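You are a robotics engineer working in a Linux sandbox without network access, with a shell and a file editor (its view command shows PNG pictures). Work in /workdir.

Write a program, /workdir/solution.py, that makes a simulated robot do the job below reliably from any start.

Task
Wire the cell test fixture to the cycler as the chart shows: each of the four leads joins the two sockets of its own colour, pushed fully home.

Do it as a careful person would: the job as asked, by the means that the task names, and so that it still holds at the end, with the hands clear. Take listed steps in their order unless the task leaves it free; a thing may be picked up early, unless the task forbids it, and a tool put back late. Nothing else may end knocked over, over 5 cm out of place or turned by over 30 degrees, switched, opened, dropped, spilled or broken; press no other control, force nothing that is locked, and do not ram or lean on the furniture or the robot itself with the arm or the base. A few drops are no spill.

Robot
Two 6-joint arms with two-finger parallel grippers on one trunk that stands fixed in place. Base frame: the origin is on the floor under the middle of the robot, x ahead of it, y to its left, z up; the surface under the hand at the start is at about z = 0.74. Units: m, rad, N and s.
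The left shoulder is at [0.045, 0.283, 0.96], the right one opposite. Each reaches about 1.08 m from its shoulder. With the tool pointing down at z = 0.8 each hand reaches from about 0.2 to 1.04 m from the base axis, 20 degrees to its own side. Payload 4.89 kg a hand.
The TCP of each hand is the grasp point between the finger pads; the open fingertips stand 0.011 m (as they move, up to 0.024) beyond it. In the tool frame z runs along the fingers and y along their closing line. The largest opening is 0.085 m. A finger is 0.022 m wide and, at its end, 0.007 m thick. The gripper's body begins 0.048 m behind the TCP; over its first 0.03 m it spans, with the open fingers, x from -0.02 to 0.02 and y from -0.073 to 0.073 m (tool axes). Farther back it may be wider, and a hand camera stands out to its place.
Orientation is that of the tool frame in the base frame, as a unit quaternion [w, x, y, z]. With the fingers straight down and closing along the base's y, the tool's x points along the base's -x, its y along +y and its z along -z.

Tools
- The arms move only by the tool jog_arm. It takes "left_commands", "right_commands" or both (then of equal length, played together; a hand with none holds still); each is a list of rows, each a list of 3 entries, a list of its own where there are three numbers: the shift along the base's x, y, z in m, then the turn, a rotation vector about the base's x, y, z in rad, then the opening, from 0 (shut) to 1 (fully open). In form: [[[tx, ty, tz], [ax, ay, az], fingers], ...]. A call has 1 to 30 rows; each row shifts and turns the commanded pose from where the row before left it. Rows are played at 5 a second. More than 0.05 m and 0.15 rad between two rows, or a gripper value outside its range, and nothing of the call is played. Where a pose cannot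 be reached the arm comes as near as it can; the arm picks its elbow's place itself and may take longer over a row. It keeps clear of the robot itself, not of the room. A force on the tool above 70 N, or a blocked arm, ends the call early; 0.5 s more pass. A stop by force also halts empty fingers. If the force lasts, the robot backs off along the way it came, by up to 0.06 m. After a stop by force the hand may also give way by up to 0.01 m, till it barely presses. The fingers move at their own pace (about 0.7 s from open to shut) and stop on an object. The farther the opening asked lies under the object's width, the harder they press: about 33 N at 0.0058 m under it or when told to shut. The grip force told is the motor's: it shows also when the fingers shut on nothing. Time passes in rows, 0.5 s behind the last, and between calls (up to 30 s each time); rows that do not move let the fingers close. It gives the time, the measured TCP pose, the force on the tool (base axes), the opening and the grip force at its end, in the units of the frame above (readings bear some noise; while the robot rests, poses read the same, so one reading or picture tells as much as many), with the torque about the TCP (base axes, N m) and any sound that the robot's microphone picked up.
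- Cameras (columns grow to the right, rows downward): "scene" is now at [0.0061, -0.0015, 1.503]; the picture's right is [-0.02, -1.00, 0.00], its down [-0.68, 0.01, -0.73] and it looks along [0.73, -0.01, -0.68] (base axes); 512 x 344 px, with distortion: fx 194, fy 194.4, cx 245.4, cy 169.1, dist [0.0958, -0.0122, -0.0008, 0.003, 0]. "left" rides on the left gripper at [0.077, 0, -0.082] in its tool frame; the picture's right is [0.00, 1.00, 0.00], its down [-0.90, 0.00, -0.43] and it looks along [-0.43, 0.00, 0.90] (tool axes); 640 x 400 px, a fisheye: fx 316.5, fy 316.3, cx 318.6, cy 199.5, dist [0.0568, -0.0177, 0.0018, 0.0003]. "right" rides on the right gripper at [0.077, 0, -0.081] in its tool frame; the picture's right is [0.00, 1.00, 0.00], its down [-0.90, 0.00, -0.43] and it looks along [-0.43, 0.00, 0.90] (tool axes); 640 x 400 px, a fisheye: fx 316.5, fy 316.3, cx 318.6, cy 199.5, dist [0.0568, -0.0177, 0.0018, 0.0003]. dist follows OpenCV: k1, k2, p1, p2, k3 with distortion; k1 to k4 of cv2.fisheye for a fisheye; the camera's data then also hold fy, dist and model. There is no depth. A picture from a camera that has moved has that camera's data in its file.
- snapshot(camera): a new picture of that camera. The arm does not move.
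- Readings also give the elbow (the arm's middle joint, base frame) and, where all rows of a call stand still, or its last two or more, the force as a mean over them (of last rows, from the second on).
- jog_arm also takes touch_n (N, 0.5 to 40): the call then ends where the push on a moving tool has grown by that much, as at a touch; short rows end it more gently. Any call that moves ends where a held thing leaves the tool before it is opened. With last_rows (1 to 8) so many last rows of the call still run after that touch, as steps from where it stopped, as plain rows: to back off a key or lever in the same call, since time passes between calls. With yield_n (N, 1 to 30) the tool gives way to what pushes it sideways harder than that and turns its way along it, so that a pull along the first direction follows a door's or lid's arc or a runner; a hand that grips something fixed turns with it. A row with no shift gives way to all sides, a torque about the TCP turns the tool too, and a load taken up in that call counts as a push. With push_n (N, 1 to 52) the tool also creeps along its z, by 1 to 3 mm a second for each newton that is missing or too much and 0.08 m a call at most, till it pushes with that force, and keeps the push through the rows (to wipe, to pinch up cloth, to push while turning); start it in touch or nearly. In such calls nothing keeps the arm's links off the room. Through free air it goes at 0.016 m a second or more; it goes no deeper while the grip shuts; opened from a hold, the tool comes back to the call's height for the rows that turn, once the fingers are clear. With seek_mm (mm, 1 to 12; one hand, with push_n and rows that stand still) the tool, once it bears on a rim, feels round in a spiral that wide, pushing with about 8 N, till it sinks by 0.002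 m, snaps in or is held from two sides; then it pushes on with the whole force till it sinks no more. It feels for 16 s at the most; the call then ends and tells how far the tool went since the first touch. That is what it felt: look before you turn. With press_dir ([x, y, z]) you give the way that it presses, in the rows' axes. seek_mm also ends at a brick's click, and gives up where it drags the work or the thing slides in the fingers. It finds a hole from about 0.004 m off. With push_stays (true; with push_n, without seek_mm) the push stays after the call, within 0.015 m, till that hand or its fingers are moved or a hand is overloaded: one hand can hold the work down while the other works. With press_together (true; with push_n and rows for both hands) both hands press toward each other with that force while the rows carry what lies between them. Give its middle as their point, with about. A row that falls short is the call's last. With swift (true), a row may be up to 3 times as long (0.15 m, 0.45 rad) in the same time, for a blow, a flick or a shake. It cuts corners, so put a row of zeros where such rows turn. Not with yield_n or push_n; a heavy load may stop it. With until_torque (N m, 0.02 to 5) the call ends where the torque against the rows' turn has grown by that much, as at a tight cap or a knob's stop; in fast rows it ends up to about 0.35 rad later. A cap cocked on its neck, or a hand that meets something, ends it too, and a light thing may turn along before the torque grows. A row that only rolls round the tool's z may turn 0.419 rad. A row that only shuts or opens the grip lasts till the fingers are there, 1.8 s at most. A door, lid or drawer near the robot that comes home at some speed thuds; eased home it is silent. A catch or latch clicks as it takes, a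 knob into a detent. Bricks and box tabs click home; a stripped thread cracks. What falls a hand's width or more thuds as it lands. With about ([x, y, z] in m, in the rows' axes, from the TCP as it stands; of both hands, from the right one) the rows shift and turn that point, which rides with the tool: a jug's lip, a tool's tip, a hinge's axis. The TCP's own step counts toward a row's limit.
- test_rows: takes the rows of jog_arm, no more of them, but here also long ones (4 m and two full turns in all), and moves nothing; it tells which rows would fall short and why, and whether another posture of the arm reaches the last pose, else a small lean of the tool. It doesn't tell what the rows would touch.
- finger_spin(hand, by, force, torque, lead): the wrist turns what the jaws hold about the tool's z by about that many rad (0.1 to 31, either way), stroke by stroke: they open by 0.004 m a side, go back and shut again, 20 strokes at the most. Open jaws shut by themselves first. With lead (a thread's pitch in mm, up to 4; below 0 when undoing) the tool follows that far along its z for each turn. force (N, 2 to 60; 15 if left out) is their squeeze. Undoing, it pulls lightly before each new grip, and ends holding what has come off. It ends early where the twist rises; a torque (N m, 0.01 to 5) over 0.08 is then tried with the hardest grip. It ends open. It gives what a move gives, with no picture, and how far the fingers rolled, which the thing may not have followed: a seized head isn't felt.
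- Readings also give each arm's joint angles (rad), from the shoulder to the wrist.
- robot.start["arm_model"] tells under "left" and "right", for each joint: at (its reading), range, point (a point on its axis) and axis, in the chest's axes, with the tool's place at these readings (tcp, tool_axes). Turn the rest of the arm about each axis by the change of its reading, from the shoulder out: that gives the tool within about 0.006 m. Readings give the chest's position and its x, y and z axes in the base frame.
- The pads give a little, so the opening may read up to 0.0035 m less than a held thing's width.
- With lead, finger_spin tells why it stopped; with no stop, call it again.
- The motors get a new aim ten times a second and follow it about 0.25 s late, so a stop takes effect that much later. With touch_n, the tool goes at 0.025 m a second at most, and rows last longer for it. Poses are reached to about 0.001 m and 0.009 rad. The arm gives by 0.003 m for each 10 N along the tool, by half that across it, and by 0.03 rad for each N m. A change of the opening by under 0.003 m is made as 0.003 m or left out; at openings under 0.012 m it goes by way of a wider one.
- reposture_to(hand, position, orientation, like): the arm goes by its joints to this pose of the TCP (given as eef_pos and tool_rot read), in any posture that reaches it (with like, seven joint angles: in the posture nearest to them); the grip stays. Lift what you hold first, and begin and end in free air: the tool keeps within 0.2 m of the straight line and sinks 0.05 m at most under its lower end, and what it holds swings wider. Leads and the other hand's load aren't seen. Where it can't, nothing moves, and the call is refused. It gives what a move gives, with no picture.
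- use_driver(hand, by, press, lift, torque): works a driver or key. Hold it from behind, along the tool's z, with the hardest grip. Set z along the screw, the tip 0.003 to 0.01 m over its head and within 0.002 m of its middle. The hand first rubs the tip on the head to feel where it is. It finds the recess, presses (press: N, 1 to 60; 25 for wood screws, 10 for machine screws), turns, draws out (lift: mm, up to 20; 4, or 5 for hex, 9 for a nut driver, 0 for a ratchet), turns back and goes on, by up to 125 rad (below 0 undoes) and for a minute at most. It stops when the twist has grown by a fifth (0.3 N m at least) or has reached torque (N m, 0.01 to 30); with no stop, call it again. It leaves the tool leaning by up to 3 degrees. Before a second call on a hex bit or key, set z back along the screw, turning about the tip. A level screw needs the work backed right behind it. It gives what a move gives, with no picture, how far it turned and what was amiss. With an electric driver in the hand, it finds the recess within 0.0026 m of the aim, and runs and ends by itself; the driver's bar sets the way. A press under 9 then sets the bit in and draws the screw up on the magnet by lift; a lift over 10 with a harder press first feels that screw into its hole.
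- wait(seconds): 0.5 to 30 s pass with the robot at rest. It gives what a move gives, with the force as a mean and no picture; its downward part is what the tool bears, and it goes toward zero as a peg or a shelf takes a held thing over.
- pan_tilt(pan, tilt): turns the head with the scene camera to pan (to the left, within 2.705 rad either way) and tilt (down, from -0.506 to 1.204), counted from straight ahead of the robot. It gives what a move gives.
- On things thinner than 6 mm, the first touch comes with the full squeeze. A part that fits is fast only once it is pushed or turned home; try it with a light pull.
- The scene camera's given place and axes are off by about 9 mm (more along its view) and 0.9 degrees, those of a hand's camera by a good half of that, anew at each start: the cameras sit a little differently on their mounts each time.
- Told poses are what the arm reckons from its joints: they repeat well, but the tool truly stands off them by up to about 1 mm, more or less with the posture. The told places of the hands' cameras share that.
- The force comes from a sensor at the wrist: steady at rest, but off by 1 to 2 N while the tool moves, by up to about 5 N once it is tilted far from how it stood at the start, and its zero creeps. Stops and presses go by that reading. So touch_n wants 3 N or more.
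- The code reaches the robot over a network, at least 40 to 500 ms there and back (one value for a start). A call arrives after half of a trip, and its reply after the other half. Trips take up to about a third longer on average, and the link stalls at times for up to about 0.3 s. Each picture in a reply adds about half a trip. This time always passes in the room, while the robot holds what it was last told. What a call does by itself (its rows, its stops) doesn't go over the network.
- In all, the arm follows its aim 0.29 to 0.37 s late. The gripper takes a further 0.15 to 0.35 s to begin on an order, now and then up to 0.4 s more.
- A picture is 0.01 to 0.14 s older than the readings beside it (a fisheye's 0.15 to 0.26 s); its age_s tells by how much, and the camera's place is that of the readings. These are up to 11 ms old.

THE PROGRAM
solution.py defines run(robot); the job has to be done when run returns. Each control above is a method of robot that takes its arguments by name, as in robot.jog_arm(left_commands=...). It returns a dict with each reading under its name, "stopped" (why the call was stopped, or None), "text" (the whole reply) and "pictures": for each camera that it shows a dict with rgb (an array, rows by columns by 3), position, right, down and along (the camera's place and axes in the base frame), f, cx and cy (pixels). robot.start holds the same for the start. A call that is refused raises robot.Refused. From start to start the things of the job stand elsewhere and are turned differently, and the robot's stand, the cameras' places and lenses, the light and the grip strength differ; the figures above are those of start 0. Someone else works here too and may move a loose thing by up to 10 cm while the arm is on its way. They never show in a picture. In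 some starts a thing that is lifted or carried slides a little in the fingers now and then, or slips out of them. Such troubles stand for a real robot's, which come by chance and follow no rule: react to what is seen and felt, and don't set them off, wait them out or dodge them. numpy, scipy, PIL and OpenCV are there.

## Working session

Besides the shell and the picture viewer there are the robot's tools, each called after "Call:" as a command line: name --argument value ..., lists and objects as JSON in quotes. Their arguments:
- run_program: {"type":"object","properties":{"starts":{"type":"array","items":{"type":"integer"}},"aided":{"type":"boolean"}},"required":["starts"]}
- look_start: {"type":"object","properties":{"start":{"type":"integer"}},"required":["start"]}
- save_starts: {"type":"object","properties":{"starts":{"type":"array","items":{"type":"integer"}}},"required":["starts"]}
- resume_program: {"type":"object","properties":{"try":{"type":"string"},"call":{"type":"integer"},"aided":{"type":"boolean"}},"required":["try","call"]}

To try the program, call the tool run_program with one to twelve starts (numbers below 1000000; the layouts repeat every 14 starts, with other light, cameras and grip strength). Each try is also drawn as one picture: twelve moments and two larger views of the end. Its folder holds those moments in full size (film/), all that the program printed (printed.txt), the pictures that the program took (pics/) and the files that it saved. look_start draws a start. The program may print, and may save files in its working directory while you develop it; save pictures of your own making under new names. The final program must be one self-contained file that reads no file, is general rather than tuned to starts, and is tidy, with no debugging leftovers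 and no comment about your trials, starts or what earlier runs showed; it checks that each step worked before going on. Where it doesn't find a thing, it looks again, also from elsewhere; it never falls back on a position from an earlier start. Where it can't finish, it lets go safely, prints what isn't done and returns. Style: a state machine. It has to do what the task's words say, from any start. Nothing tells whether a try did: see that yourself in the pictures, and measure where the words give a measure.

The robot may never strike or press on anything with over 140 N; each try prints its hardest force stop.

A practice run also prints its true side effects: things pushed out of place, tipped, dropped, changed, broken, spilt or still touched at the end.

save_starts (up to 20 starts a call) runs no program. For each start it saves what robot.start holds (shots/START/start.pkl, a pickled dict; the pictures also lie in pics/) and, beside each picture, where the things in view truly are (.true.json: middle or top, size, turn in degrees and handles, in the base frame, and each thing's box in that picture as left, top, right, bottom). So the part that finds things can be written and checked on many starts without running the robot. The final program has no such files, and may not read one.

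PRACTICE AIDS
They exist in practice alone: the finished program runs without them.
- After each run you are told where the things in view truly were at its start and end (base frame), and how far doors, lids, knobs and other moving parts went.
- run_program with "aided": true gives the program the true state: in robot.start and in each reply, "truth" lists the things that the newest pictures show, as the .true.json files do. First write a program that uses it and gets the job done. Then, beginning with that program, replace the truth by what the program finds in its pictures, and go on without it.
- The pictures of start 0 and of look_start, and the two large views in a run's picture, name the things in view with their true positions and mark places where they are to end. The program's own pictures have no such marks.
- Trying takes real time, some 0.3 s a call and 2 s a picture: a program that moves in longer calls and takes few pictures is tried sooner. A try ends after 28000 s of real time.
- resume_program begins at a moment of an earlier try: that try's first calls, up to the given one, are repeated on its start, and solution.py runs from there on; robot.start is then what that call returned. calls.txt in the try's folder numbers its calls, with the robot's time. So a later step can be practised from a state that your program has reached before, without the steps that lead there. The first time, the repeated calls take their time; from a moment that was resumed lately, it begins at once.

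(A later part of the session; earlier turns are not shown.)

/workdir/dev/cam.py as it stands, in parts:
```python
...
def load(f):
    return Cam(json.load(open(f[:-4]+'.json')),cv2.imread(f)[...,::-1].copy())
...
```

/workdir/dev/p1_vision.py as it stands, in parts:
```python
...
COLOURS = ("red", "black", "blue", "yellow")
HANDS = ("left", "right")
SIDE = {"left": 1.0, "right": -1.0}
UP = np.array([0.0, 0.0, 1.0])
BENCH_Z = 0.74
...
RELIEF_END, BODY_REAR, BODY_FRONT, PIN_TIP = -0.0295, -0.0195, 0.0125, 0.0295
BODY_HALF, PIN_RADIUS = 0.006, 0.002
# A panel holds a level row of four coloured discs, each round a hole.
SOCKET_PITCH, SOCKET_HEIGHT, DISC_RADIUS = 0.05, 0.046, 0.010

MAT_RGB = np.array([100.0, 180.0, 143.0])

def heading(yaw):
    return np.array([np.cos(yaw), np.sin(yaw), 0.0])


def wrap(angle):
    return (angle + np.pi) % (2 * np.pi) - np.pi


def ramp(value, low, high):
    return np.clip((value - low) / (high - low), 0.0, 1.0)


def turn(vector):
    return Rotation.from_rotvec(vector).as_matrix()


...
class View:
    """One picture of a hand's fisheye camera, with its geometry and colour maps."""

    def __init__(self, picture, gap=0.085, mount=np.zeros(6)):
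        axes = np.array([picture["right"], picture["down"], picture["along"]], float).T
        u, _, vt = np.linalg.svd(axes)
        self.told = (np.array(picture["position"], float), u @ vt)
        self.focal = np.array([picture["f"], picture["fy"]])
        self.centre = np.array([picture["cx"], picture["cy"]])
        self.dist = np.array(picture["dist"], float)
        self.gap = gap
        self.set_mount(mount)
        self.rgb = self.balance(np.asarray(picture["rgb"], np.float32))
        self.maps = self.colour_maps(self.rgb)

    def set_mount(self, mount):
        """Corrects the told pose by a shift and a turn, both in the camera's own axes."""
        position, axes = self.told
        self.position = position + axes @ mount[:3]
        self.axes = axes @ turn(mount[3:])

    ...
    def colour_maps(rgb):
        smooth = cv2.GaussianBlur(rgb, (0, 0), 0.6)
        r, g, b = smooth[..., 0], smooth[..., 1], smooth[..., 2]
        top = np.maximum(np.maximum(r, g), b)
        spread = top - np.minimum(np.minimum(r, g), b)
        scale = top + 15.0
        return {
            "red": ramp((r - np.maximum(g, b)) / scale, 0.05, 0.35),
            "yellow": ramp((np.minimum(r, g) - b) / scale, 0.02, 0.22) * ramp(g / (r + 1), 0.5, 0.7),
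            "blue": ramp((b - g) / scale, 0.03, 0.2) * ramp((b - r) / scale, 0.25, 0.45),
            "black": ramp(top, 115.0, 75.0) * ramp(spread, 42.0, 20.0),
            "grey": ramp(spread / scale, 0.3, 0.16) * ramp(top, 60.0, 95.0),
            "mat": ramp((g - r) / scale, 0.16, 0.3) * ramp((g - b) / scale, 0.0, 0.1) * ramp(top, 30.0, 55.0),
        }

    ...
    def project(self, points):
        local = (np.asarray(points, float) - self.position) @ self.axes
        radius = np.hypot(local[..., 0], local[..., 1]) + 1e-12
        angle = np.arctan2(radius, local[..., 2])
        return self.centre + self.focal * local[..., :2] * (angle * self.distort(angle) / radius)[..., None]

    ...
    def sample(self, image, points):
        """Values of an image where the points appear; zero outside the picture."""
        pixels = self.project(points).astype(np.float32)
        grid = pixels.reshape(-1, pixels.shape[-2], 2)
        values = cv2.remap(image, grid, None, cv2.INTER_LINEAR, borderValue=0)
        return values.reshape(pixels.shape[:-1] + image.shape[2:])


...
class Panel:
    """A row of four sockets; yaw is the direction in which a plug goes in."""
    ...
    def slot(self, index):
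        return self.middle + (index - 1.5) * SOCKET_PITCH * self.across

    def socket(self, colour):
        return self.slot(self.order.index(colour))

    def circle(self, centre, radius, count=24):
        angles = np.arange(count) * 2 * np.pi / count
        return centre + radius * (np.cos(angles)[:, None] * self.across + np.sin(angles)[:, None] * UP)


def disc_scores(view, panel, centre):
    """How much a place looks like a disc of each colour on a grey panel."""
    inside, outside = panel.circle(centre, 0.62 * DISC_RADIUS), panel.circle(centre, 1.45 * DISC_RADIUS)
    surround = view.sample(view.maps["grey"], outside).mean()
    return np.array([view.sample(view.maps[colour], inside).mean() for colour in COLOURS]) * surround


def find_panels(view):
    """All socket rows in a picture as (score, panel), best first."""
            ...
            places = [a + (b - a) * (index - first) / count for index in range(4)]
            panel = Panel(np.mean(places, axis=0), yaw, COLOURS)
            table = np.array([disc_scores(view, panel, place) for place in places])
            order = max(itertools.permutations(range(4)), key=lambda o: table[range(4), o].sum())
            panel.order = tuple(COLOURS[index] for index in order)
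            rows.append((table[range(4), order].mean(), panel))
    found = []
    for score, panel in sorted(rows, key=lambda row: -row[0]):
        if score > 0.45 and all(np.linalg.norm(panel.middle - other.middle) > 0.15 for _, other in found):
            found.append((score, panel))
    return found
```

View /workdir/view/a.png

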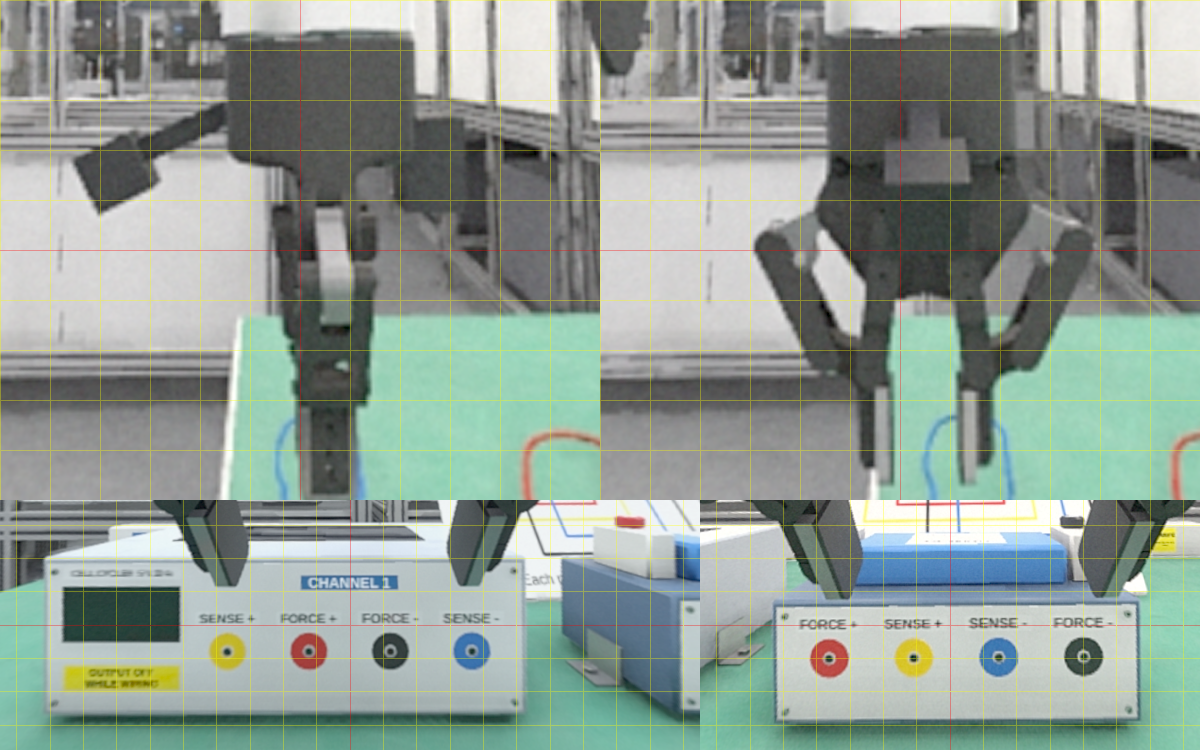

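```bash
cd /workdir
sed -i 's/DISC_RADIUS = 0.05, 0.046, 0.010/DISC_RADIUS = 0.05, 0.046, 0.011/; s/panel.circle(centre, 1.45 \* DISC_RADIUS)/panel.circle(centre, 1.3 * DISC_RADIUS)/; s/if score > 0.45 and/if score > 0.8 and/' dev/p1_vision.py
cat > dev/p2_calib.py <<'EOF'


def plane_grid(centre, first, second, half, step):
    """Points of a square patch; columns run along first, rows along second."""
    ticks = np.arange(-round(half / step), round(half / step) + 1) * step
    a, b = np.meshgrid(ticks, ticks)
    return centre + a[..., None] * first + b[..., None] * second, a, b


def disc_pixel(view, panel, colour):
    """Where the middle of a socket's disc appears, or None if the disc is not seen whole."""
    centre = panel.socket(colour)
    for _ in range(6):
        points, a, b = plane_grid(centre, panel.across, UP, 0.0145, 0.0005)
        weight = view.sample(view.maps[colour], points) * (np.hypot(a, b) < 0.0145)
        if weight.sum() < 300:
            return None
        weight = np.maximum(weight, np.hypot(a, b) < 0.005)
        centre = (points * weight[..., None]).sum((0, 1)) / weight.sum()
    whole = view.sample(view.maps[colour], panel.circle(centre, 0.7 * DISC_RADIUS)).mean() > 0.85
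    framed = view.sample(view.maps["grey"], panel.circle(centre, 1.3 * DISC_RADIUS)).mean() > 0.85
    return view.project(centre) if whole and framed else None


def calibrate(views, panel):
    """Fits the camera's mount and the panel's place to views of the sockets from several sides.

    Returns (mount, panel), or None if too few sockets were seen or they disagree.
    """
    sightings = []
    for view in views:
        near = [row for _, row in find_panels(view) if np.linalg.norm(row.middle - panel.middle) < 0.03]
        for colour in COLOURS:
            pixel = disc_pixel(view, near[0] if near else panel, colour)
            if pixel is not None:
                sightings.append((view, colour, pixel))
    if len(sightings) < 12:
        return None
    spread = np.array([0.004] * 3 + [0.008] * 3)

    def misfit(x):
        row = Panel(x[6:9], x[9], panel.order)
        for view in views:
            view.set_mount(x[:6])
        errors = [(view.project(row.socket(colour)) - pixel) / 0.5 for view, colour, pixel in sightings]
        return np.concatenate(errors + [x[:6] / spread, [(x[8] - BENCH_Z - SOCKET_HEIGHT) / 0.002]])

    fit = least_squares(misfit, np.r_[np.zeros(6), panel.middle, panel.yaw], x_scale=0.01, loss="soft_l1", f_scale=2.0)
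    if np.median(np.abs(misfit(fit.x))) > 2.5:
        return None
    return fit.x[:6], Panel(fit.x[6:9], fit.x[9], panel.order)


# ---------------------------------------------------------------- plugs on the bench

def section(along, radius, count=8):
    angles = (np.arange(count) + 0.5) * 2 * np.pi / count
    return np.c_[np.full(count, along), radius * np.cos(angles), radius * np.sin(angles)]


def square_section(along):
    long, short = BODY_HALF, BODY_HALF - 0.0012
    return np.array([[along, s * a, t * b] for s in (-1, 1) for t in (-1, 1) for a, b in ((long, short), (short, long))])


BODY = np.vstack([square_section(BODY_REAR), square_section(BODY_FRONT)])
RELIEF = np.vstack([section(RELIEF_END, 0.003), section(BODY_REAR, 0.0046)])
PIN = np.vstack([section(BODY_FRONT, PIN_RADIUS), section(PIN_TIP, PIN_RADIUS)])


class Plug:
    """A plug lying on the bench; yaw is the direction of its pin."""

    def __init__(self, colour, middle, yaw, score):
        self.colour, self.middle, self.yaw, self.score = colour, middle, yaw, score

    def point(self, along):
        return self.middle + along * heading(self.yaw)


def outline(shape, corners):
    """Soft mask of the convex hull of points given in pixels."""
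    mask = np.zeros(shape, np.uint8)
    hull = cv2.convexHull(np.round(corners * 16).astype(np.int32))
    cv2.fillConvexPoly(mask, hull, 1, cv2.LINE_8, 4)
    return mask


def plug_template(yaw, slant, step):
    """Weights on the colour map and on the grey map for a plug seen from a slanted direction."""
    size = 2 * int(0.042 / step) + 1

    def draw(part):
        points = part @ turn(yaw * UP).T
        return outline((size, size), (points[:, :2] - points[:, 2:] * slant) / step + size // 2)

    body, relief, pin = draw(BODY), draw(RELIEF), draw(PIN)
    solid = body | relief
    rim = cv2.dilate(body, np.ones((2 * int(0.003 / step) + 1,) * 2, np.uint8)) & ~solid & 1
    pin &= ~solid & 1
    on_colour = solid / solid.sum() - 0.8 * rim / rim.sum() - 0.15 * pin / max(pin.sum(), 1)
    return on_colour.astype(np.float32), (0.25 * pin / max(pin.sum(), 1)).astype(np.float32)


def fit_plug(view, colour, seed, yaws, reach, step):
    """The best place and direction for a plug near the seed."""
    ray = seed - view.position
    points, _, _ = plane_grid(seed, heading(0), heading(np.pi / 2), int(0.042 / step) * step + reach, step)
    coloured, grey = view.sample(view.maps[colour], points), view.sample(view.maps["grey"], points)
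    best = Plug(colour, seed, 0.0, -np.inf)
    for yaw in yaws:
        on_colour, on_grey = plug_template(yaw, ray[:2] / ray[2], step)
        scores = cv2.matchTemplate(coloured, on_colour, cv2.TM_CCORR) + cv2.matchTemplate(grey, on_grey, cv2.TM_CCORR)
        _, score, _, (column, row) = cv2.minMaxLoc(scores)
        if score > best.score:
            shift = np.array([column - len(scores) // 2, row - len(scores) // 2, 0]) * step
            best = Plug(colour, seed + shift, wrap(yaw), score)
    return best


class Bench:
    """The work surface between the robot and the panels."""

    def __init__(self, panels):
        self.panels = panels
        self.z = np.mean([panel.middle[2] for panel in panels.values()]) - SOCKET_HEIGHT

    def housing_gap(self, points):
        """Distance from each point to the nearer of the two housings; negative inside."""
        gaps = []
        for hand, panel in self.panels.items():
            offset = points - panel.middle
            outward = SIDE[hand] * (offset @ panel.across)
            sides = np.stack([-(offset @ panel.inward), outward - 0.19, -0.11 - outward, points[..., 2] - self.z - 0.103], -1)
            gaps.append(np.linalg.norm(np.maximum(sides, 0), axis=-1) + np.minimum(sides.max(-1), 0))
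        return np.min(gaps, axis=0)

    def find_plugs(self, view, colour, centre, half):
        """Plugs of a colour that lie on the mat within a square round the centre, best first."""
        step = 0.001
        points, _, _ = plane_grid(np.r_[centre[:2], self.z + BODY_HALF], heading(0), heading(np.pi / 2), half, step)
        coloured = (view.sample(view.maps[colour], points) > 0.5).astype(np.uint8)
        near_mat = cv2.blur(view.sample(view.maps["mat"], points), (41, 41))
        depth = cv2.distanceTransform(cv2.morphologyEx(coloured, cv2.MORPH_CLOSE, np.ones((3, 3), np.uint8)), cv2.DIST_L2, 5) * step
        thick = (depth > 0.0035) & (near_mat > 0.3)
        seeds = []
        for index in np.argsort(-depth[thick]):
            point = points[thick][index] if not seeds else None
            break
        candidates, strength = points[thick], depth[thick]
        keep = self.housing_gap(candidates) > 0
        candidates, strength = candidates[keep], strength[keep]
        plugs = []
        for _ in range(30):
            if not len(candidates):
                break
            seed = candidates[np.argmax(strength)]
            keep = np.linalg.norm(candidates - seed, axis=1) > 0.02
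            candidates, strength = candidates[keep], strength[keep]
            rough = fit_plug(view, colour, seed, np.radians(np.arange(0, 360, 10)), 0.02, step)
            if rough.score > 0.45:
                plugs.append(fit_plug(view, colour, rough.middle, rough.yaw + np.radians(np.arange(-8, 9, 1.6)), 0.003, step / 2))
        found = []
        for plug in sorted(plugs, key=lambda plug: -plug.score):
            if plug.score > 0.5 and all(np.linalg.norm(plug.point(-0.0035) - other.point(-0.0035)) > 0.011 for other in found):
                found.append(plug)
        return found
EOF
python3 - <<'EOF'
s=open('/workdir/dev/p2_calib.py').read()
s=s.replace("""        seeds = []
        for index in np.argsort(-depth[thick]):
            point = points[thick][index] if not seeds else None
            break
""","")
open('/workdir/dev/p2_calib.py','w').write(s)
EOF
cat dev/p1_vision.py dev/p2_calib.py > dev/vis.py
cat > dev/t5.py <<'EOF'
from vis import *
import pickle,json,time
np.set_printoptions(suppress=True,precision=2,linewidth=150)
for s in [0,3,9,11]:
    log=pickle.load(open(f'../runs/006_start{s}/log.pkl','rb'))
    truth=[x for x in json.load(open(f'../shots/{s}/pics/000_scene.true.json'))['things'] if 'plug' in x['name']]
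    panels={};vs={}
    for h in HANDS:
        views=[View(r['pictures'][h]) for r in log if h in r['pictures']][:6]
        p=max([p for _,p in find_panels(views[0])],key=lambda p:SIDE[h]*p.middle[1])
        t=time.time(); m,q=calibrate(views[:5],p); panels[h]=q; vs[h]=views; views[5].set_mount(m)
        res=[v.project(q.socket(c))-px for v in views[:5] for c in COLOURS for px in [disc_pixel(v,q,c)] if px is not None]
        print(s,h,m*1000,q.middle*1000,np.degrees(q.yaw).round(2),len(res),np.std(res).round(2),round(time.time()-t,1))
    b=Bench(panels)
    for h in HANDS:
        t=time.time();o=[]
        for c in COLOURS:
            for p in b.find_plugs(vs[h][5],c,[0.75,0],0.45):
                tr=min([x for x in truth if x['name'].startswith(c)],key=lambda x:np.linalg.norm(p.middle-x['centre']))
                d=(p.middle-tr['centre'])*1000
                o.append('%s %.2f (%.0f %.0f %.0f)'%(c[:3],p.score,d[0],d[1],np.degrees(wrap(p.yaw-np.radians(tr['yaw']+90)))))
        print('  ',h,round(time.time()-t,1),' '.join(o))
EOF
cd dev; python3 t5.py
```

```text
0 left [-1.17 -1.65 -5.53 -8.56  2.1   2.66] [843.53 154.59 784.87] 0.02 20 0.13 0.2
0 right [ 3.69  4.79  2.28 -4.19  8.84  4.91] [ 846.12 -155.31  786.14] 0.12 20 0.12 0.2
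   left 2.7 red 1.11 (-1 1 0) red 1.11 (-1 0 0) bla 1.06 (-3 -1 1) bla 1.01 (-2 -1 -0) bla 0.66 (291 -294 38) blu 1.06 (-2 1 1) blu 1.06 (-2 0 1) yel 0.93 (-2 0 -1) yel 0.92 (-2 1 0) yel 0.53 (6 -34 -170)
   right 3.2 red 1.11 (2 1 0) red 1.08 (2 2 0) bla 1.07 (1 -1 -1) bla 1.03 (1 -1 -0) bla 0.84 (159 495 17) bla 0.70 (165 -250 53) bla 0.61 (236 -312 47) bla 0.58 (176 128 -60) bla 0.57 (262 -335 47) blu 1.10 (1 2 1) blu 1.05 (1 3 -1) yel 0.91 (202 390 -16) yel 0.91 (1 2 -1) yel 0.90 (1 3 2) yel 0.64 (5 -20 -170) yel 0.64 (5 -20 -171)
3 left [-3.3  -4.49  4.09  0.74  5.66 -0.13] [894.83 205.03 786.35] 0.03 20 0.17 0.2
3 right [-0.42 -1.52  1.32  4.2  11.43 -1.31] [ 895.95 -106.13  786.61] 0.03 20 0.15 0.2
   left 3.9 red 1.06 (0 0 -0) red 1.04 (0 -0 1) red 0.83 (-126 279 138) red 0.77 (-126 249 -24) red 0.58 (-105 193 178) bla 1.07 (-1 -1 -1) bla 1.04 (-1 -1 -2) bla 0.56 (149 149 -63) bla 0.51 (186 236 -50) blu 1.09 (0 0 1) blu 1.06 (-1 0 -0) yel 0.88 (0 -1 -1) yel 0.87 (-0 1 -2) yel 0.60 (1 -24 166) yel 0.59 (1 -21 165) yel 0.51 (30 -234 12)
   right 5.2 red 1.04 (1 -1 -0) red 1.03 (1 -2 1) red 0.77 (-126 269 153) red 0.73 (-124 242 -20) red 0.69 (-5 16 171) red 0.65 (-10 21 173) red 0.58 (-103 190 180) red 0.53 (-150 270 -138) bla 1.06 (0 -2 -1) bla 1.03 (0 -2 -2) bla 0.72 (170 -182 62) bla 0.65 (201 242 -58) bla 0.64 (184 -194 60) bla 0.58 (219 -219 58) bla 0.57 (266 -256 57) bla 0.57 (277 -263 55) blu 1.09 (1 -1 1) blu 1.06 (0 -1 -0) blu 0.58 (-105 121 -159) yel 0.85 (2 1 3) yel 0.85 (2 -1 1) yel 0.59 (2 -24 163) yel 0.50 (2 -38 169)
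9 left [-1.5  -1.   -0.09  1.13 -4.57  1.16] [894.69 204.71 786.69] 0.16 20 0.18 0.2
9 right [-4.11 -0.55 -3.19 12.46  9.88 -2.07] [ 894.48 -103.6   785.32] -0.08 20 0.37 0.2
   left 4.7 red 1.05 (1 1 -1) red 1.03 (1 0 0) red 0.69 (15 32 174) red 0.66 (17 46 -180) red 0.62 (18 66 -166) red 0.59 (9 26 -166) red 0.58 (14 86 49) bla 1.05 (2 -2 1) bla 1.00 (1 -2 1) bla 0.58 (88 34 80) blu 1.07 (1 1 0) blu 1.03 (0 0 -1) yel 0.83 (-1 1 -4) yel 0.82 (-1 -0 -2) yel 0.59 (0 -25 165) yel 0.58 (0 -23 165) yel 0.53 (15 -292 -165) yel 0.52 (8 -270 15)
   right 5.3 red 1.10 (-3 2 0) red 1.06 (-4 1 0) red 0.63 (12 56 -171) red 0.54 (48 75 50) bla 1.07 (-3 -1 -0) bla 1.06 (-3 0 -0) bla 0.72 (107 -265 18) bla 0.61 (134 125 -104) bla 0.54 (205 -331 8) bla 0.54 (157 -298 -122) bla 0.54 (167 -304 -122) blu 1.09 (-2 2 0) blu 1.08 (-4 1 -1) blu 0.55 (275 -190 -124) blu 0.53 (-106 130 -169) yel 0.88 (-3 2 1) yel 0.87 (-3 3 -0) yel 0.62 (-1 -19 -169) yel 0.62 (-3 -21 166)
11 left [ -1.92  -1.2    1.76 -10.21   2.29  -2.34] [894.83 104.22 787.44] 0.03 20 0.13 0.2
11 right [ 3.96  1.34  2.98 -3.61  5.21  4.32] [ 895.7  -206.18  785.22] 0.15 20 0.15 0.2
   left 4.2 red 1.02 (2 -2 -1) red 1.01 (1 -1 0) red 0.73 (-4 16 -168) red 0.69 (-2 21 173) bla 0.96 (3 -5 1) bla 0.93 (2 -5 1) bla 0.83 (121 487 117) bla 0.68 (133 495 127) bla 0.60 (171 523 131) bla 0.59 (207 551 132) bla 0.56 (230 568 136) bla 0.54 (108 56 -118) blu 1.02 (1 -1 -0) blu 0.99 (1 -2 -1) yel 0.86 (-0 -1 -3) yel 0.83 (-0 -1 -3) yel 0.60 (0 -24 166) yel 0.57 (0 -28 166)
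   right 3.7 red 1.03 (0 -1 0) red 1.02 (0 -1 -1) red 0.73 (-2 17 173) red 0.67 (-4 21 173) bla 1.04 (0 -2 -1) bla 1.03 (0 -2 -1) bla 0.69 (59 -116 -22) bla 0.68 (338 556 22) bla 0.68 (158 -245 -164) bla 0.67 (57 274 172) blu 1.09 (1 1 -0) blu 1.06 (0 0 1) yel 0.91 (0 0 -1) yel 0.89 (0 -0 2) yel 0.62 (-1 -22 167) yel 0.59 (-1 -26 166)
```

```bash
cd /workdir; python3 - <<'EOF'
s=open('dev/p1_vision.py').read()
s=s.replace('''"yellow": ramp((np.minimum(r, g) - b) / scale, 0.02, 0.22) * ramp(g / (r + 1), 0.5, 0.7),''',
'''"yellow": (ramp((np.minimum(r, g) - b) / scale, 0.03, 0.2)
                       * ramp(r / (g + 1), 0.7, 0.88) * ramp(g / (r + 1), 0.5, 0.7)),''')
s=s.replace("def __init__(self, picture, gap=0.085, mount=np.zeros(6)):","def __init__(self, picture, mount=np.zeros(6)):").replace("        self.gap = gap\n","")
open('dev/p1_vision.py','w').write(s)
s=open('dev/p2_calib.py').read()
i=s.index("class Bench:")
s=s[:i]+'''def segment_gap(points, start, end):
    """Distance from each point to a line segment."""
    span = end - start
    share = np.clip((points - start) @ span / (span @ span), 0.0, 1.0)
    return np.linalg.norm(points - start - share[..., None] * span, axis=-1)


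class Bench:
    """The work surface, the two panels (by the hand that serves each) and the plugs already seated."""

    def __init__(self, panels):
        self.panels = panels
        self.z = np.mean([panel.middle[2] for panel in panels.values()]) - SOCKET_HEIGHT
        self.seated = set()

    def open_sockets(self, colour):
        return [hand for hand in HANDS if (hand, colour) not in self.seated]

    def depth(self, points):
        """How far points lie in front of the panels."""
        return np.min([(panel.middle - points) @ panel.inward for panel in self.panels.values()], axis=0)

    def housing_gap(self, points):
        """Distance from each point to the nearer of the two housings; negative inside."""
        gaps = []
        for hand, panel in self.panels.items():
            offset = points - panel.middle
            outward = SIDE[hand] * (offset @ panel.across)
            sides = np.stack([-(offset @ panel.inward), outward - HOUSING_OUTER, -HOUSING_INNER - outward,
                              points[..., 2] - self.z - HOUSING_HEIGHT], -1)
            gaps.append(np.linalg.norm(np.maximum(sides, 0), axis=-1) + np.minimum(sides.max(-1), 0))
        return np.min(gaps, axis=0)

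    def fixed_gap(self, points):
        """Distance from the points to the housings and the seated plugs."""
        gap = self.housing_gap(points).min()
        for hand, colour in self.seated:
            socket, inward = self.panels[hand].socket(colour), self.panels[hand].inward
            gap = min(gap, segment_gap(points, socket, socket - 0.045 * inward).min() - 0.007)
        return gap

    def is_seated_plug(self, view, plug):
        """Whether what seems to lie on the bench is a seated plug in the line of sight."""
        panels = [self.panels[hand] for hand, colour in self.seated if colour == plug.colour]
        bodies = [panel.socket(plug.colour) - 0.016 * panel.inward for panel in panels]
        return any(segment_gap(body, view.position, plug.middle) < 0.016 for body in bodies)

    def find_plugs(self, view, colour, centre, half):
        """Loose plugs of a colour that lie on the mat within a square round the centre, best first."""
        step = 0.001
        points, _, _ = plane_grid(np.r_[centre[:2], self.z + BODY_HALF], heading(0), heading(np.pi / 2), half, step)
        coloured = (view.sample(view.maps[colour], points) > 0.5).astype(np.uint8)
        near_mat = cv2.blur(view.sample(view.maps["mat"], points), (41, 41))
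        coloured = cv2.morphologyEx(coloured, cv2.MORPH_CLOSE, np.ones((3, 3), np.uint8))
        thickness = cv2.distanceTransform(coloured, cv2.DIST_L2, 5) * step
        thick = (thickness > 0.0035) & (near_mat > 0.3)
        seeds, strength = points[thick], thickness[thick]
        keep = (self.housing_gap(seeds) > 0.002) & (self.depth(seeds) > -0.04)
        plugs = []
        while keep.any() and len(plugs) < 16:
            seed = seeds[np.argmax(strength * keep)]
            keep &= np.linalg.norm(seeds - seed, axis=1) > 0.02
            plug = fit_plug(view, colour, seed, np.radians(np.arange(0, 360, 10)), 0.02, step)
            if plug.score > 0.6:
                plug = fit_plug(view, colour, plug.middle, plug.yaw + np.radians(np.arange(-8, 9, 1.6)), 0.003, step / 2)
            plugs.append(plug)
        found = []
        for plug in sorted(plugs, key=lambda plug: -plug.score):
            body = plug.point(-0.0035)
            if plug.score < 0.7 or self.is_seated_plug(view, plug):
                continue
            if all(segment_gap(body, other.point(RELIEF_END - 0.01), other.point(PIN_TIP)) > 0.009 for other in found):
                sides, _, across = plane_grid(body, heading(plug.yaw), heading(plug.yaw + np.pi / 2), 0.02, 0.002)
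                beside = view.sample(view.maps["mat"], sides)
                if min(beside[across > 0.009].mean(), beside[across < -0.009].mean()) > 0.12:
                    found.append(plug)
        return found[:len(self.open_sockets(colour))]
'''
open('dev/p2_calib.py','w').write(s)
s=open('dev/p1_vision.py').read()
s=s.replace('''MAT_RGB =''','''# An envelope that holds either housing, from the middle of its socket row and from the bench.
HOUSING_INNER, HOUSING_OUTER, HOUSING_HEIGHT = 0.11, 0.19, 0.103

MAT_RGB =''')
open('dev/p1_vision.py','w').write(s)
EOF
cat > dev/p3_held.py <<'EOF'


# ---------------------------------------------------------------- the plug in the fingers

FINGER_TIP, FINGER_HALF, FINGER_END = 0.0243, 0.011, 0.007


def attitude(yaw, tilt, lean=0.0):
    """Tool axes with the fingers down, tilted so that they point toward yaw, and leant sideways."""
    return turn(yaw * UP) @ turn([lean, 0.0, 0.0]) @ turn([0.0, -tilt, 0.0]) @ np.diag([-1.0, 1.0, -1.0])


class Pose:
    def __init__(self, position, axes):
        self.position, self.axes = np.array(position, float), axes

    def shifted(self, shift):
        return Pose(self.position + shift, self.axes)

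    def at_height(self, z):
        return Pose([self.position[0], self.position[1], z], self.axes)

    def place(self, points):
        return self.position + np.asarray(points) @ self.axes.T

    @property
    def yaw(self):
        return np.arctan2(-self.axes[1, 0], -self.axes[0, 0])


class Grip:
    """How a plug sits in the hand: its middle in tool axes, and the tool's tilt when the plug is level."""

    def __init__(self, middle, tilt):
        self.middle, self.tilt = np.array(middle, float), tilt

    def plug_pose(self, tool):
        return Pose(tool.place(self.middle), tool.axes @ attitude(0.0, self.tilt).T)

    def tip(self, tool):
        return self.plug_pose(tool).place([PIN_TIP, 0.0, 0.0])

    def tool_pose(self, tip, yaw):
        """The tool's pose that holds the plug level, pointing toward yaw, with its tip at a place."""
        axes = attitude(yaw, self.tilt)
        return Pose(tip - PIN_TIP * heading(yaw) - axes @ self.middle, axes)

    @property
    def overhang(self):
        """How far the body's front stands out ahead of the fingers."""
        axis = attitude(0.0, self.tilt)[0]
        return self.middle @ axis + BODY_FRONT - np.array([-FINGER_HALF, 0.0, FINGER_TIP]) @ axis


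def hull(pixels):
    return cv2.convexHull(pixels.astype(np.float32))[:, 0].astype(float)


def hull_edges(corners):
    """Start points, spans and outward normals of a convex outline."""
    spans = np.roll(corners, -1, axis=0) - corners
    normals = np.c_[spans[:, 1], -spans[:, 0]] / (np.linalg.norm(spans, axis=1)[:, None] + 1e-9)
    return corners, spans, normals * np.sign(((corners - corners.mean(0)) * normals).sum(1))[:, None]


def outside(pixels, corners):
    """Signed distance of pixels from a convex outline."""
    starts, _, normals = hull_edges(corners)
    return ((pixels[:, None] - starts) * normals).sum(-1).max(1)


def finger_outlines(view, tool, gap):
    outlines = []
    for side in (-1, 1):
        corners = itertools.product((-FINGER_HALF, FINGER_HALF), (side * gap / 2, side * (gap / 2 + 0.03)), (FINGER_TIP, -0.03))
        outlines.append(hull(view.project(tool.place(list(corners)))))
    return outlines


def plug_edges(view, colour, plug, hidden):
    """Points of the picture on the edge of a plug, searched across the outline that its pose predicts."""
    body, relief = hull(view.project(plug.place(BODY))), hull(view.project(plug.place(RELIEF)))
    cord = hull(view.project(plug.place(np.vstack([section(RELIEF_END - 0.01, 0.0028), section(RELIEF_END, 0.0028)]))))
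    pin = hull(view.project(plug.place(PIN)))
    pixels, normals = [], []
    for own, other in ((body, relief), (relief, body)):
        for start, span, normal in zip(*hull_edges(own)):
            count = max(1, int(np.linalg.norm(span)))
            points = start + (np.arange(count)[:, None] + 0.5) / count * span
            probes = points + 2.5 * normal
            free = (outside(points, other) > 0.3) & np.all([outside(probes, part) > 0.8 for part in [other, cord, pin] + hidden], axis=0)
            pixels += list(points[free])
            normals += [normal] * int(free.sum())
    if not pixels:
        return np.zeros((0, 2))
    pixels, normals = np.array(pixels), np.array(normals)
    offsets = np.arange(-3.0, 3.01, 0.25)
    lines = (pixels[:, None] + offsets[:, None] * normals[:, None]).astype(np.float32)
    profiles = cv2.remap(view.rgb, lines, None, cv2.INTER_LINEAR)
    own_colour = cv2.remap(view.maps[colour], lines, None, cv2.INTER_LINEAR)
    inner, outer = profiles[:, :3].mean(1), profiles[:, -3:].mean(1)
    contrast = inner - outer
    share = ((profiles - outer[:, None]) * contrast[:, None]).sum(-1) / ((contrast ** 2).sum(-1)[:, None] + 1e-6)
    found = offsets[0] - 0.125 + 0.25 * np.clip(share, 0.0, 1.0).sum(1)
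    good = (np.linalg.norm(contrast, axis=1) > 25) & (own_colour[:, :3].mean(1) > 0.5)
    return (pixels + found[:, None] * normals)[good]


def outline_misfit(view, plug, edges):
    parts = [hull(view.project(plug.place(part))) for part in (BODY, RELIEF)]
    return np.min([outside(edges, part) for part in parts], axis=0)


class Window:
    """The part of a picture round a plug, for comparing guessed outlines with a colour map."""

    def __init__(self, view, colour, plug, hidden):
        self.view = view
        self.corner = np.maximum(np.round(view.project(plug.position)) - [40, 110], 0).astype(int)
        column, row = self.corner
        seen = view.maps[colour][row:row + 220, column:column + 81]
        self.weights = 2 * seen - 1
        for part in hidden:
            self.weights[cv2.dilate(outline(seen.shape, part - self.corner), np.ones((3, 3), np.uint8)) > 0] = 0

    def mask(self, plug):
        parts = [self.view.project(plug.place(part)) - self.corner for part in (BODY, RELIEF)]
        return outline(self.weights.shape, parts[0]) | outline(self.weights.shape, parts[1])

    def score(self, plug):
        """Coloured pixels inside the outline and other ones just outside it both count for the guess."""
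        mask = self.mask(plug)
        rim = cv2.dilate(mask, np.ones((7, 7), np.uint8)) - mask
        return float((self.weights * mask).sum() + (np.minimum(-self.weights, 0) * rim).sum())

    def filling(self, plug):
        mask = self.mask(plug)
        return float((self.weights * mask).sum() / max(((self.weights != 0) * mask).sum(), 1))


def fit_grip(view, colour, tool, gap, guess):
    """Measures how the plug sits in the fingers; None if no plug of that colour is seen there."""
    hidden = finger_outlines(view, tool, gap)
    window = Window(view, colour, guess.plug_pose(tool), hidden)
    sight = guess.middle - tool.axes.T @ (view.position - tool.position)
    sight = np.array([sight[0], 0.0, sight[2]]) / np.hypot(sight[0], sight[2])
    directions = np.array([[sight[2], 0.0, -sight[0]], [0.0, 1.0, 0.0], sight])

    def grip(x):
        return Grip(guess.middle + x[:3] @ directions, guess.tilt + x[3])

    trials = [np.array([shift, 0.0, 0.0, pitch]) for shift in np.arange(-0.012, 0.0121, 0.0005)
              for pitch in np.radians(np.arange(-30, 31, 3))]
    x = max(trials, key=lambda x: window.score(grip(x).plug_pose(tool)) - 150 * abs(x[3]))
    spread = np.array([0.01, 0.002, 0.0015, 0.1])
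    for _ in range(4):
        edges = plug_edges(view, colour, grip(x).plug_pose(tool), hidden)
        if len(edges) < 20:
            return None
        x = least_squares(lambda x: np.r_[outline_misfit(view, grip(x).plug_pose(tool), edges) / 0.6, x / spread], x,
                          x_scale=spread, loss="soft_l1", jac=None or "2-point", diff_step=None).x
    if window.filling(grip(x).plug_pose(tool)) < 0.6:
        return None
    return grip(x)


def find_hole(view, panel, colour):
    """The middle of a socket's hole on its panel: a dark spot in a bright ring on the disc. None if not seen."""
    step, reach, size = 0.0002, 0.004, 0.006
    points, _, _ = plane_grid(panel.socket(colour), panel.across, UP, reach + size, step)
    patch = view.sample(view.rgb, points)
    _, a, b = plane_grid(np.zeros(3), panel.across, UP, size, step)
    radius = np.hypot(a, b)
    zones = [(radius > low) & (radius < high) for low, high in ((-1.0, 0.0017), (0.0024, 0.0034), (0.0043, size))]
    spot, ring, disc = [cv2.filter2D(patch, -1, (zone / zone.sum()).astype(np.float32)) for zone in zones]
    dull = {"red": 1, "yellow": 2, "blue": 0, "black": 1}[colour]
    score = ring[..., dull] - disc[..., dull] + ring.mean(-1) - spot.mean(-1)
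    inner = slice(round(size / step), -round(size / step))
    _, best, _, (column, row) = cv2.minMaxLoc(score[inner, inner])
    return points[inner, inner][row, column] if best > 25 else None


def standing_out(view, panel, colour, hidden):
    """How far a plug in its socket stands out from home; None if no plug is seen there."""
    def plug(x):
        middle = panel.socket(colour) - (BODY_FRONT + x[0]) * panel.inward + x[1] * panel.across
        return Pose(middle, turn(panel.yaw * UP))

    window = Window(view, colour, plug([0.0, 0.0]), hidden)
    x = max(([out, side] for out in np.arange(-0.003, 0.018, 0.0005) for side in np.arange(-0.002, 0.0021, 0.0005)),
            key=lambda x: window.score(plug(x)))
    if window.filling(plug(x)) < 0.6:
        return None
    for _ in range(3):
        behind = hull(view.project(panel.circle(panel.socket(colour), DISC_RADIUS)))
        edges = plug_edges(view, colour, plug(x), hidden + [behind])
        if len(edges) < 15:
            break
        x = least_squares(lambda x: outline_misfit(view, plug(x), edges) / 0.6, x, x_scale=0.001, loss="soft_l1").x
    return x[0]
EOF
python3 - <<'EOF'
s=open('/workdir/dev/p3_held.py').read()
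s=s.replace('''    return cv2.convexHull(pixels.astype(np.float32))[:, 0].astype(float)''','''    return pixels[cv2.convexHull(pixels.astype(np.float32), returnPoints=False)[:, 0]]''')
s=s.replace(''', jac=None or "2-point", diff_step=None)''',')')
open('/workdir/dev/p3_held.py','w').write(s)
EOF
cat > dev/p4_motion.py <<'EOF'


# ---------------------------------------------------------------- the arms

MAX_GAP = 0.085
WIDE, AJAR, SHUT = MAX_GAP, 0.028, 0.0
CAMERA_AT, CAMERA_ALONG = np.array([0.077, 0.0, -0.082]), np.array([-0.43, 0.0, 0.903])

# The hand with its fingers ajar, as slices in tool axes: (z, x from, x to, half width in y).
HAND_SLICES = ((0.0243, -0.011, 0.011, 0.021), (0.017, -0.011, 0.011, 0.028), (0.002, -0.011, 0.011, 0.028),
               (-0.012, -0.015, 0.015, 0.028), (-0.022, -0.016, 0.016, 0.047), (-0.035, -0.02, 0.02, 0.053),
               (-0.048, -0.02, 0.02, 0.06), (-0.063, -0.02, 0.02, 0.069), (-0.08, -0.02, 0.02, 0.069),
               (-0.095, -0.04, 0.04, 0.042), (-0.083, -0.058, -0.02, 0.02), (-0.082, 0.06, 0.09, 0.017),
               (-0.1, 0.04, 0.1, 0.017))
HAND_POINTS = np.array([[x, y, z] for z, first, last, half in HAND_SLICES
                        for x in np.linspace(first, last, 4) for y in np.linspace(-half, half, 9)])


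def looking_at(target, yaw, tilt, distance):
    """The tool's pose that puts a target in the middle of the hand's picture."""
    axes = attitude(yaw, tilt)
    return Pose(target - axes @ (CAMERA_AT + distance * CAMERA_ALONG), axes)


class Arm:
    """One arm with its gripper and camera."""

    def __init__(self, robot, hand):
        self.robot, self.hand = robot, hand
        self.reading = robot.start
        self.opening = WIDE
        self.mount = np.zeros(6)
        self.parked = False
        model = robot.start["arm_model"][hand]
        points, lateral = np.array(model["point"]), np.array(model["axis"][1])
        self.base = points[0] + np.array(robot.start["chest position"])
        self.offset = (points[6] - points[0]) @ lateral
        self.links = sum(np.linalg.norm(np.cross(points[b] - points[a], lateral)) for a, b in ((1, 3), (3, 4)))
        self.wrist, self.flange = np.linalg.norm(points[6] - points[5]), np.linalg.norm(model["tcp"] - points[6])

    @property
    def pose(self):
        w, x, y, z = self.reading[f"{self.hand}_tool_rot"]
        return Pose(self.reading[f"{self.hand}_eef_pos"], Rotation.from_quat([x, y, z, w]).as_matrix())

    @property
    def gap(self):
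        return self.reading[f"{self.hand}_finger_gap"]

    @property
    def force(self):
        return np.array(self.reading[f"{self.hand}_force"])

    def spare_reach(self, pose):
        """How much farther the arm could stretch at a pose; negative if it is out of reach."""
        wrist = pose.position - self.flange * pose.axes[:, 2] - self.base
        swing = np.arctan2(wrist[1], wrist[0]) - np.arcsin(self.offset / np.hypot(wrist[0], wrist[1]))
        if abs(wrap(pose.yaw - swing)) > 2.8:
            return -1.0
        lateral = heading(swing + np.pi / 2)
        link = np.cross(pose.axes[:, 2], lateral)
        return self.links - np.linalg.norm(np.cross(wrist - self.wrist * link / np.linalg.norm(link), lateral))

    def reaches(self, pose):
        return self.spare_reach(pose) > 0.012

    def jog(self, rows, **options):
        """Plays rows; whether they ran to their end."""
        self.parked = False
        for first in range(0, len(rows), 30):
            self.reading = self.robot.jog_arm(**{f"{self.hand}_commands": rows[first:first + 30]}, **options)
            if self.reading["stopped"]:
                return False
        return True

    def rows(self, shift=np.zeros(3), rotation=np.zeros(3), step=0.04):
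        count = max(1, int(np.ceil(max(np.linalg.norm(shift) / step, np.linalg.norm(rotation) / 0.12))))
        return [[(shift / count).tolist(), (rotation / count).tolist(), self.opening / MAX_GAP]] * count

    def move(self, *poses, step=0.04, **options):
        """Goes straight from pose to pose and settles; whether it came to the last one."""
        rows, here = [], self.pose
        for pose in poses:
            legs = [pose]
            yaws = [wrap(end.yaw + 0.4 * SIDE[self.hand]) for end in (here, pose)]
            if abs(yaws[1] - yaws[0]) > 2.5:
                legs.insert(0, Pose((here.position + pose.position) / 2, turn((yaws[1] - yaws[0]) / 2 * UP) @ here.axes))
            for leg in legs:
                rows += self.rows(leg.position - here.position, Rotation.from_matrix(leg.axes @ here.axes.T).as_rotvec(), step)
                here = leg
        return self.jog(rows + self.rows(), **options) and np.linalg.norm(self.pose.position - here.position) < 0.008

    def travel(self, pose, height):
        """Goes to a pose, crossing the bench no lower than a height."""
        here = self.pose
        way = [here.at_height(height)] if here.position[2] < height - 0.005 else []
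        way += [pose.at_height(height)] if pose.position[2] < height - 0.005 else []
        return self.move(*way, pose)

    def set_fingers(self, opening):
        self.opening = opening
        self.jog(self.rows())

    def look(self):
        return View(self.robot.snapshot(camera=self.hand)["pictures"][self.hand], self.mount)


# ---------------------------------------------------------------- planning

GRIP_ALONG, GRIP_TILT = -0.0075, np.radians(11)
HOVER = 0.065


class Grasp:
    """A way to take a plug; it is direct if the plug can then go straight into a socket."""

    def __init__(self, plug, bench_z, along=GRIP_ALONG, twist=0.0, tilt=GRIP_TILT, lean=0.0):
        self.plug, self.along, self.twist, self.tilt, self.lean = plug, along, twist, tilt, lean
        axes = attitude(plug.yaw + twist, tilt, lean)
        half = AJAR / 2 + FINGER_END
        drop = FINGER_HALF * abs(axes[2, 0]) + half * abs(axes[2, 1]) - FINGER_TIP * axes[2, 2]
        z = bench_z + drop + 0.001
        point = plug.point(along)
        self.pose = Pose(point + axes[:, 2] * (z - point[2]) / axes[2, 2], axes)
        self.direct = abs(twist) < 1.0 and lean == 0.0 and along == GRIP_ALONG
        self.cost = (0.0 if self.direct else 4.0) + 2.5 * abs(np.sin(twist)) + (abs(twist) > 1.0) \
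            + 3.0 * abs(tilt - GRIP_TILT) + 6.0 * abs(lean) + 60.0 * abs(along - GRIP_ALONG)

    @property
    def grip(self):
        point = self.pose.axes.T @ (self.plug.point(self.along) - self.pose.position)
        return Grip(point - self.along * attitude(0.0, self.tilt)[0], self.tilt)


def clutter(view, plug, along):
    """The share of the mat that is covered where the fingers close on a plug."""
    points, a, b = plane_grid(plug.point(along) - 0.003 * UP, heading(plug.yaw), heading(plug.yaw + np.pi / 2), 0.021, 0.001)
    own = np.vstack([BODY, RELIEF]) @ turn(plug.yaw * UP).T + plug.middle
    clear_of_plug = outside(view.project(points).reshape(-1, 2), hull(view.project(own))).reshape(a.shape) > 1.5
    zone = (abs(a) <= FINGER_HALF + 0.001) & (abs(b) > BODY_HALF + 0.002) & clear_of_plug
    return float((view.sample(view.maps["mat"], points)[zone] < 0.5).mean())


def plan_grasp(bench, arm, view, plug, others):
    """The cheapest grasp of a plug that this arm reaches and that keeps clear of everything, or None."""
    alongs = {along: clutter(view, plug, along) for along in (GRIP_ALONG, -0.019, 0.004, 0.013)}
    twists = np.radians([0, 10, -10, 20, -20, 30, -30])
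    grasps = [Grasp(plug, bench.z, along, twist, tilt, lean) for along in alongs for twist in np.r_[twists, wrap(twists + np.pi)]
              for tilt in (GRIP_TILT, np.radians(6), np.radians(18)) for lean in np.radians([0, 8, -8, 16, -16])]
    for grasp in grasps:
        grasp.cost += 8.0 * ramp(alongs[grasp.along], 0.015, 0.08) + 10.0 * alongs[grasp.along]
    for grasp in sorted(grasps, key=lambda grasp: grasp.cost):
        if not (arm.reaches(grasp.pose) and arm.reaches(grasp.pose.shifted(HOVER * UP))):
            continue
        points = grasp.pose.place(HAND_POINTS)
        loose = [segment_gap(points, other.point(RELIEF_END), other.point(BODY_FRONT)).min() for other in others]
        if bench.fixed_gap(points) > 0.004 and min(loose, default=1.0) > 0.008:
            return grasp
    return None


def plan_resting_place(bench, view, grasp, carrier, taker):
    """The tool's pose that lays a plug on free mat, where the taker can grasp it directly; None if there is none."""
    plug = grasp.plug
    free = np.maximum(view.maps["mat"], 0.7 * view.maps[plug.colour])
    middle = np.mean([panel.middle for panel in bench.panels.values()], axis=0)
    best, best_cost = None, np.inf
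    for back, side in itertools.product(np.arange(0.09, 0.25, 0.015), np.arange(-0.24, 0.241, 0.02)):
        place = np.array([middle[0] - back, middle[1] + side, plug.middle[2]])
        for yaw in {plug.yaw + grasp.twist - np.pi * (abs(grasp.twist) > 1.0), *np.radians([-75, -40, 0, 40, 75])}:
            swing = wrap(yaw - plug.yaw - grasp.twist + np.pi * (abs(grasp.twist) > 1.0))
            cost = 10.0 * np.linalg.norm(place - plug.middle) + 0.4 * abs(swing)
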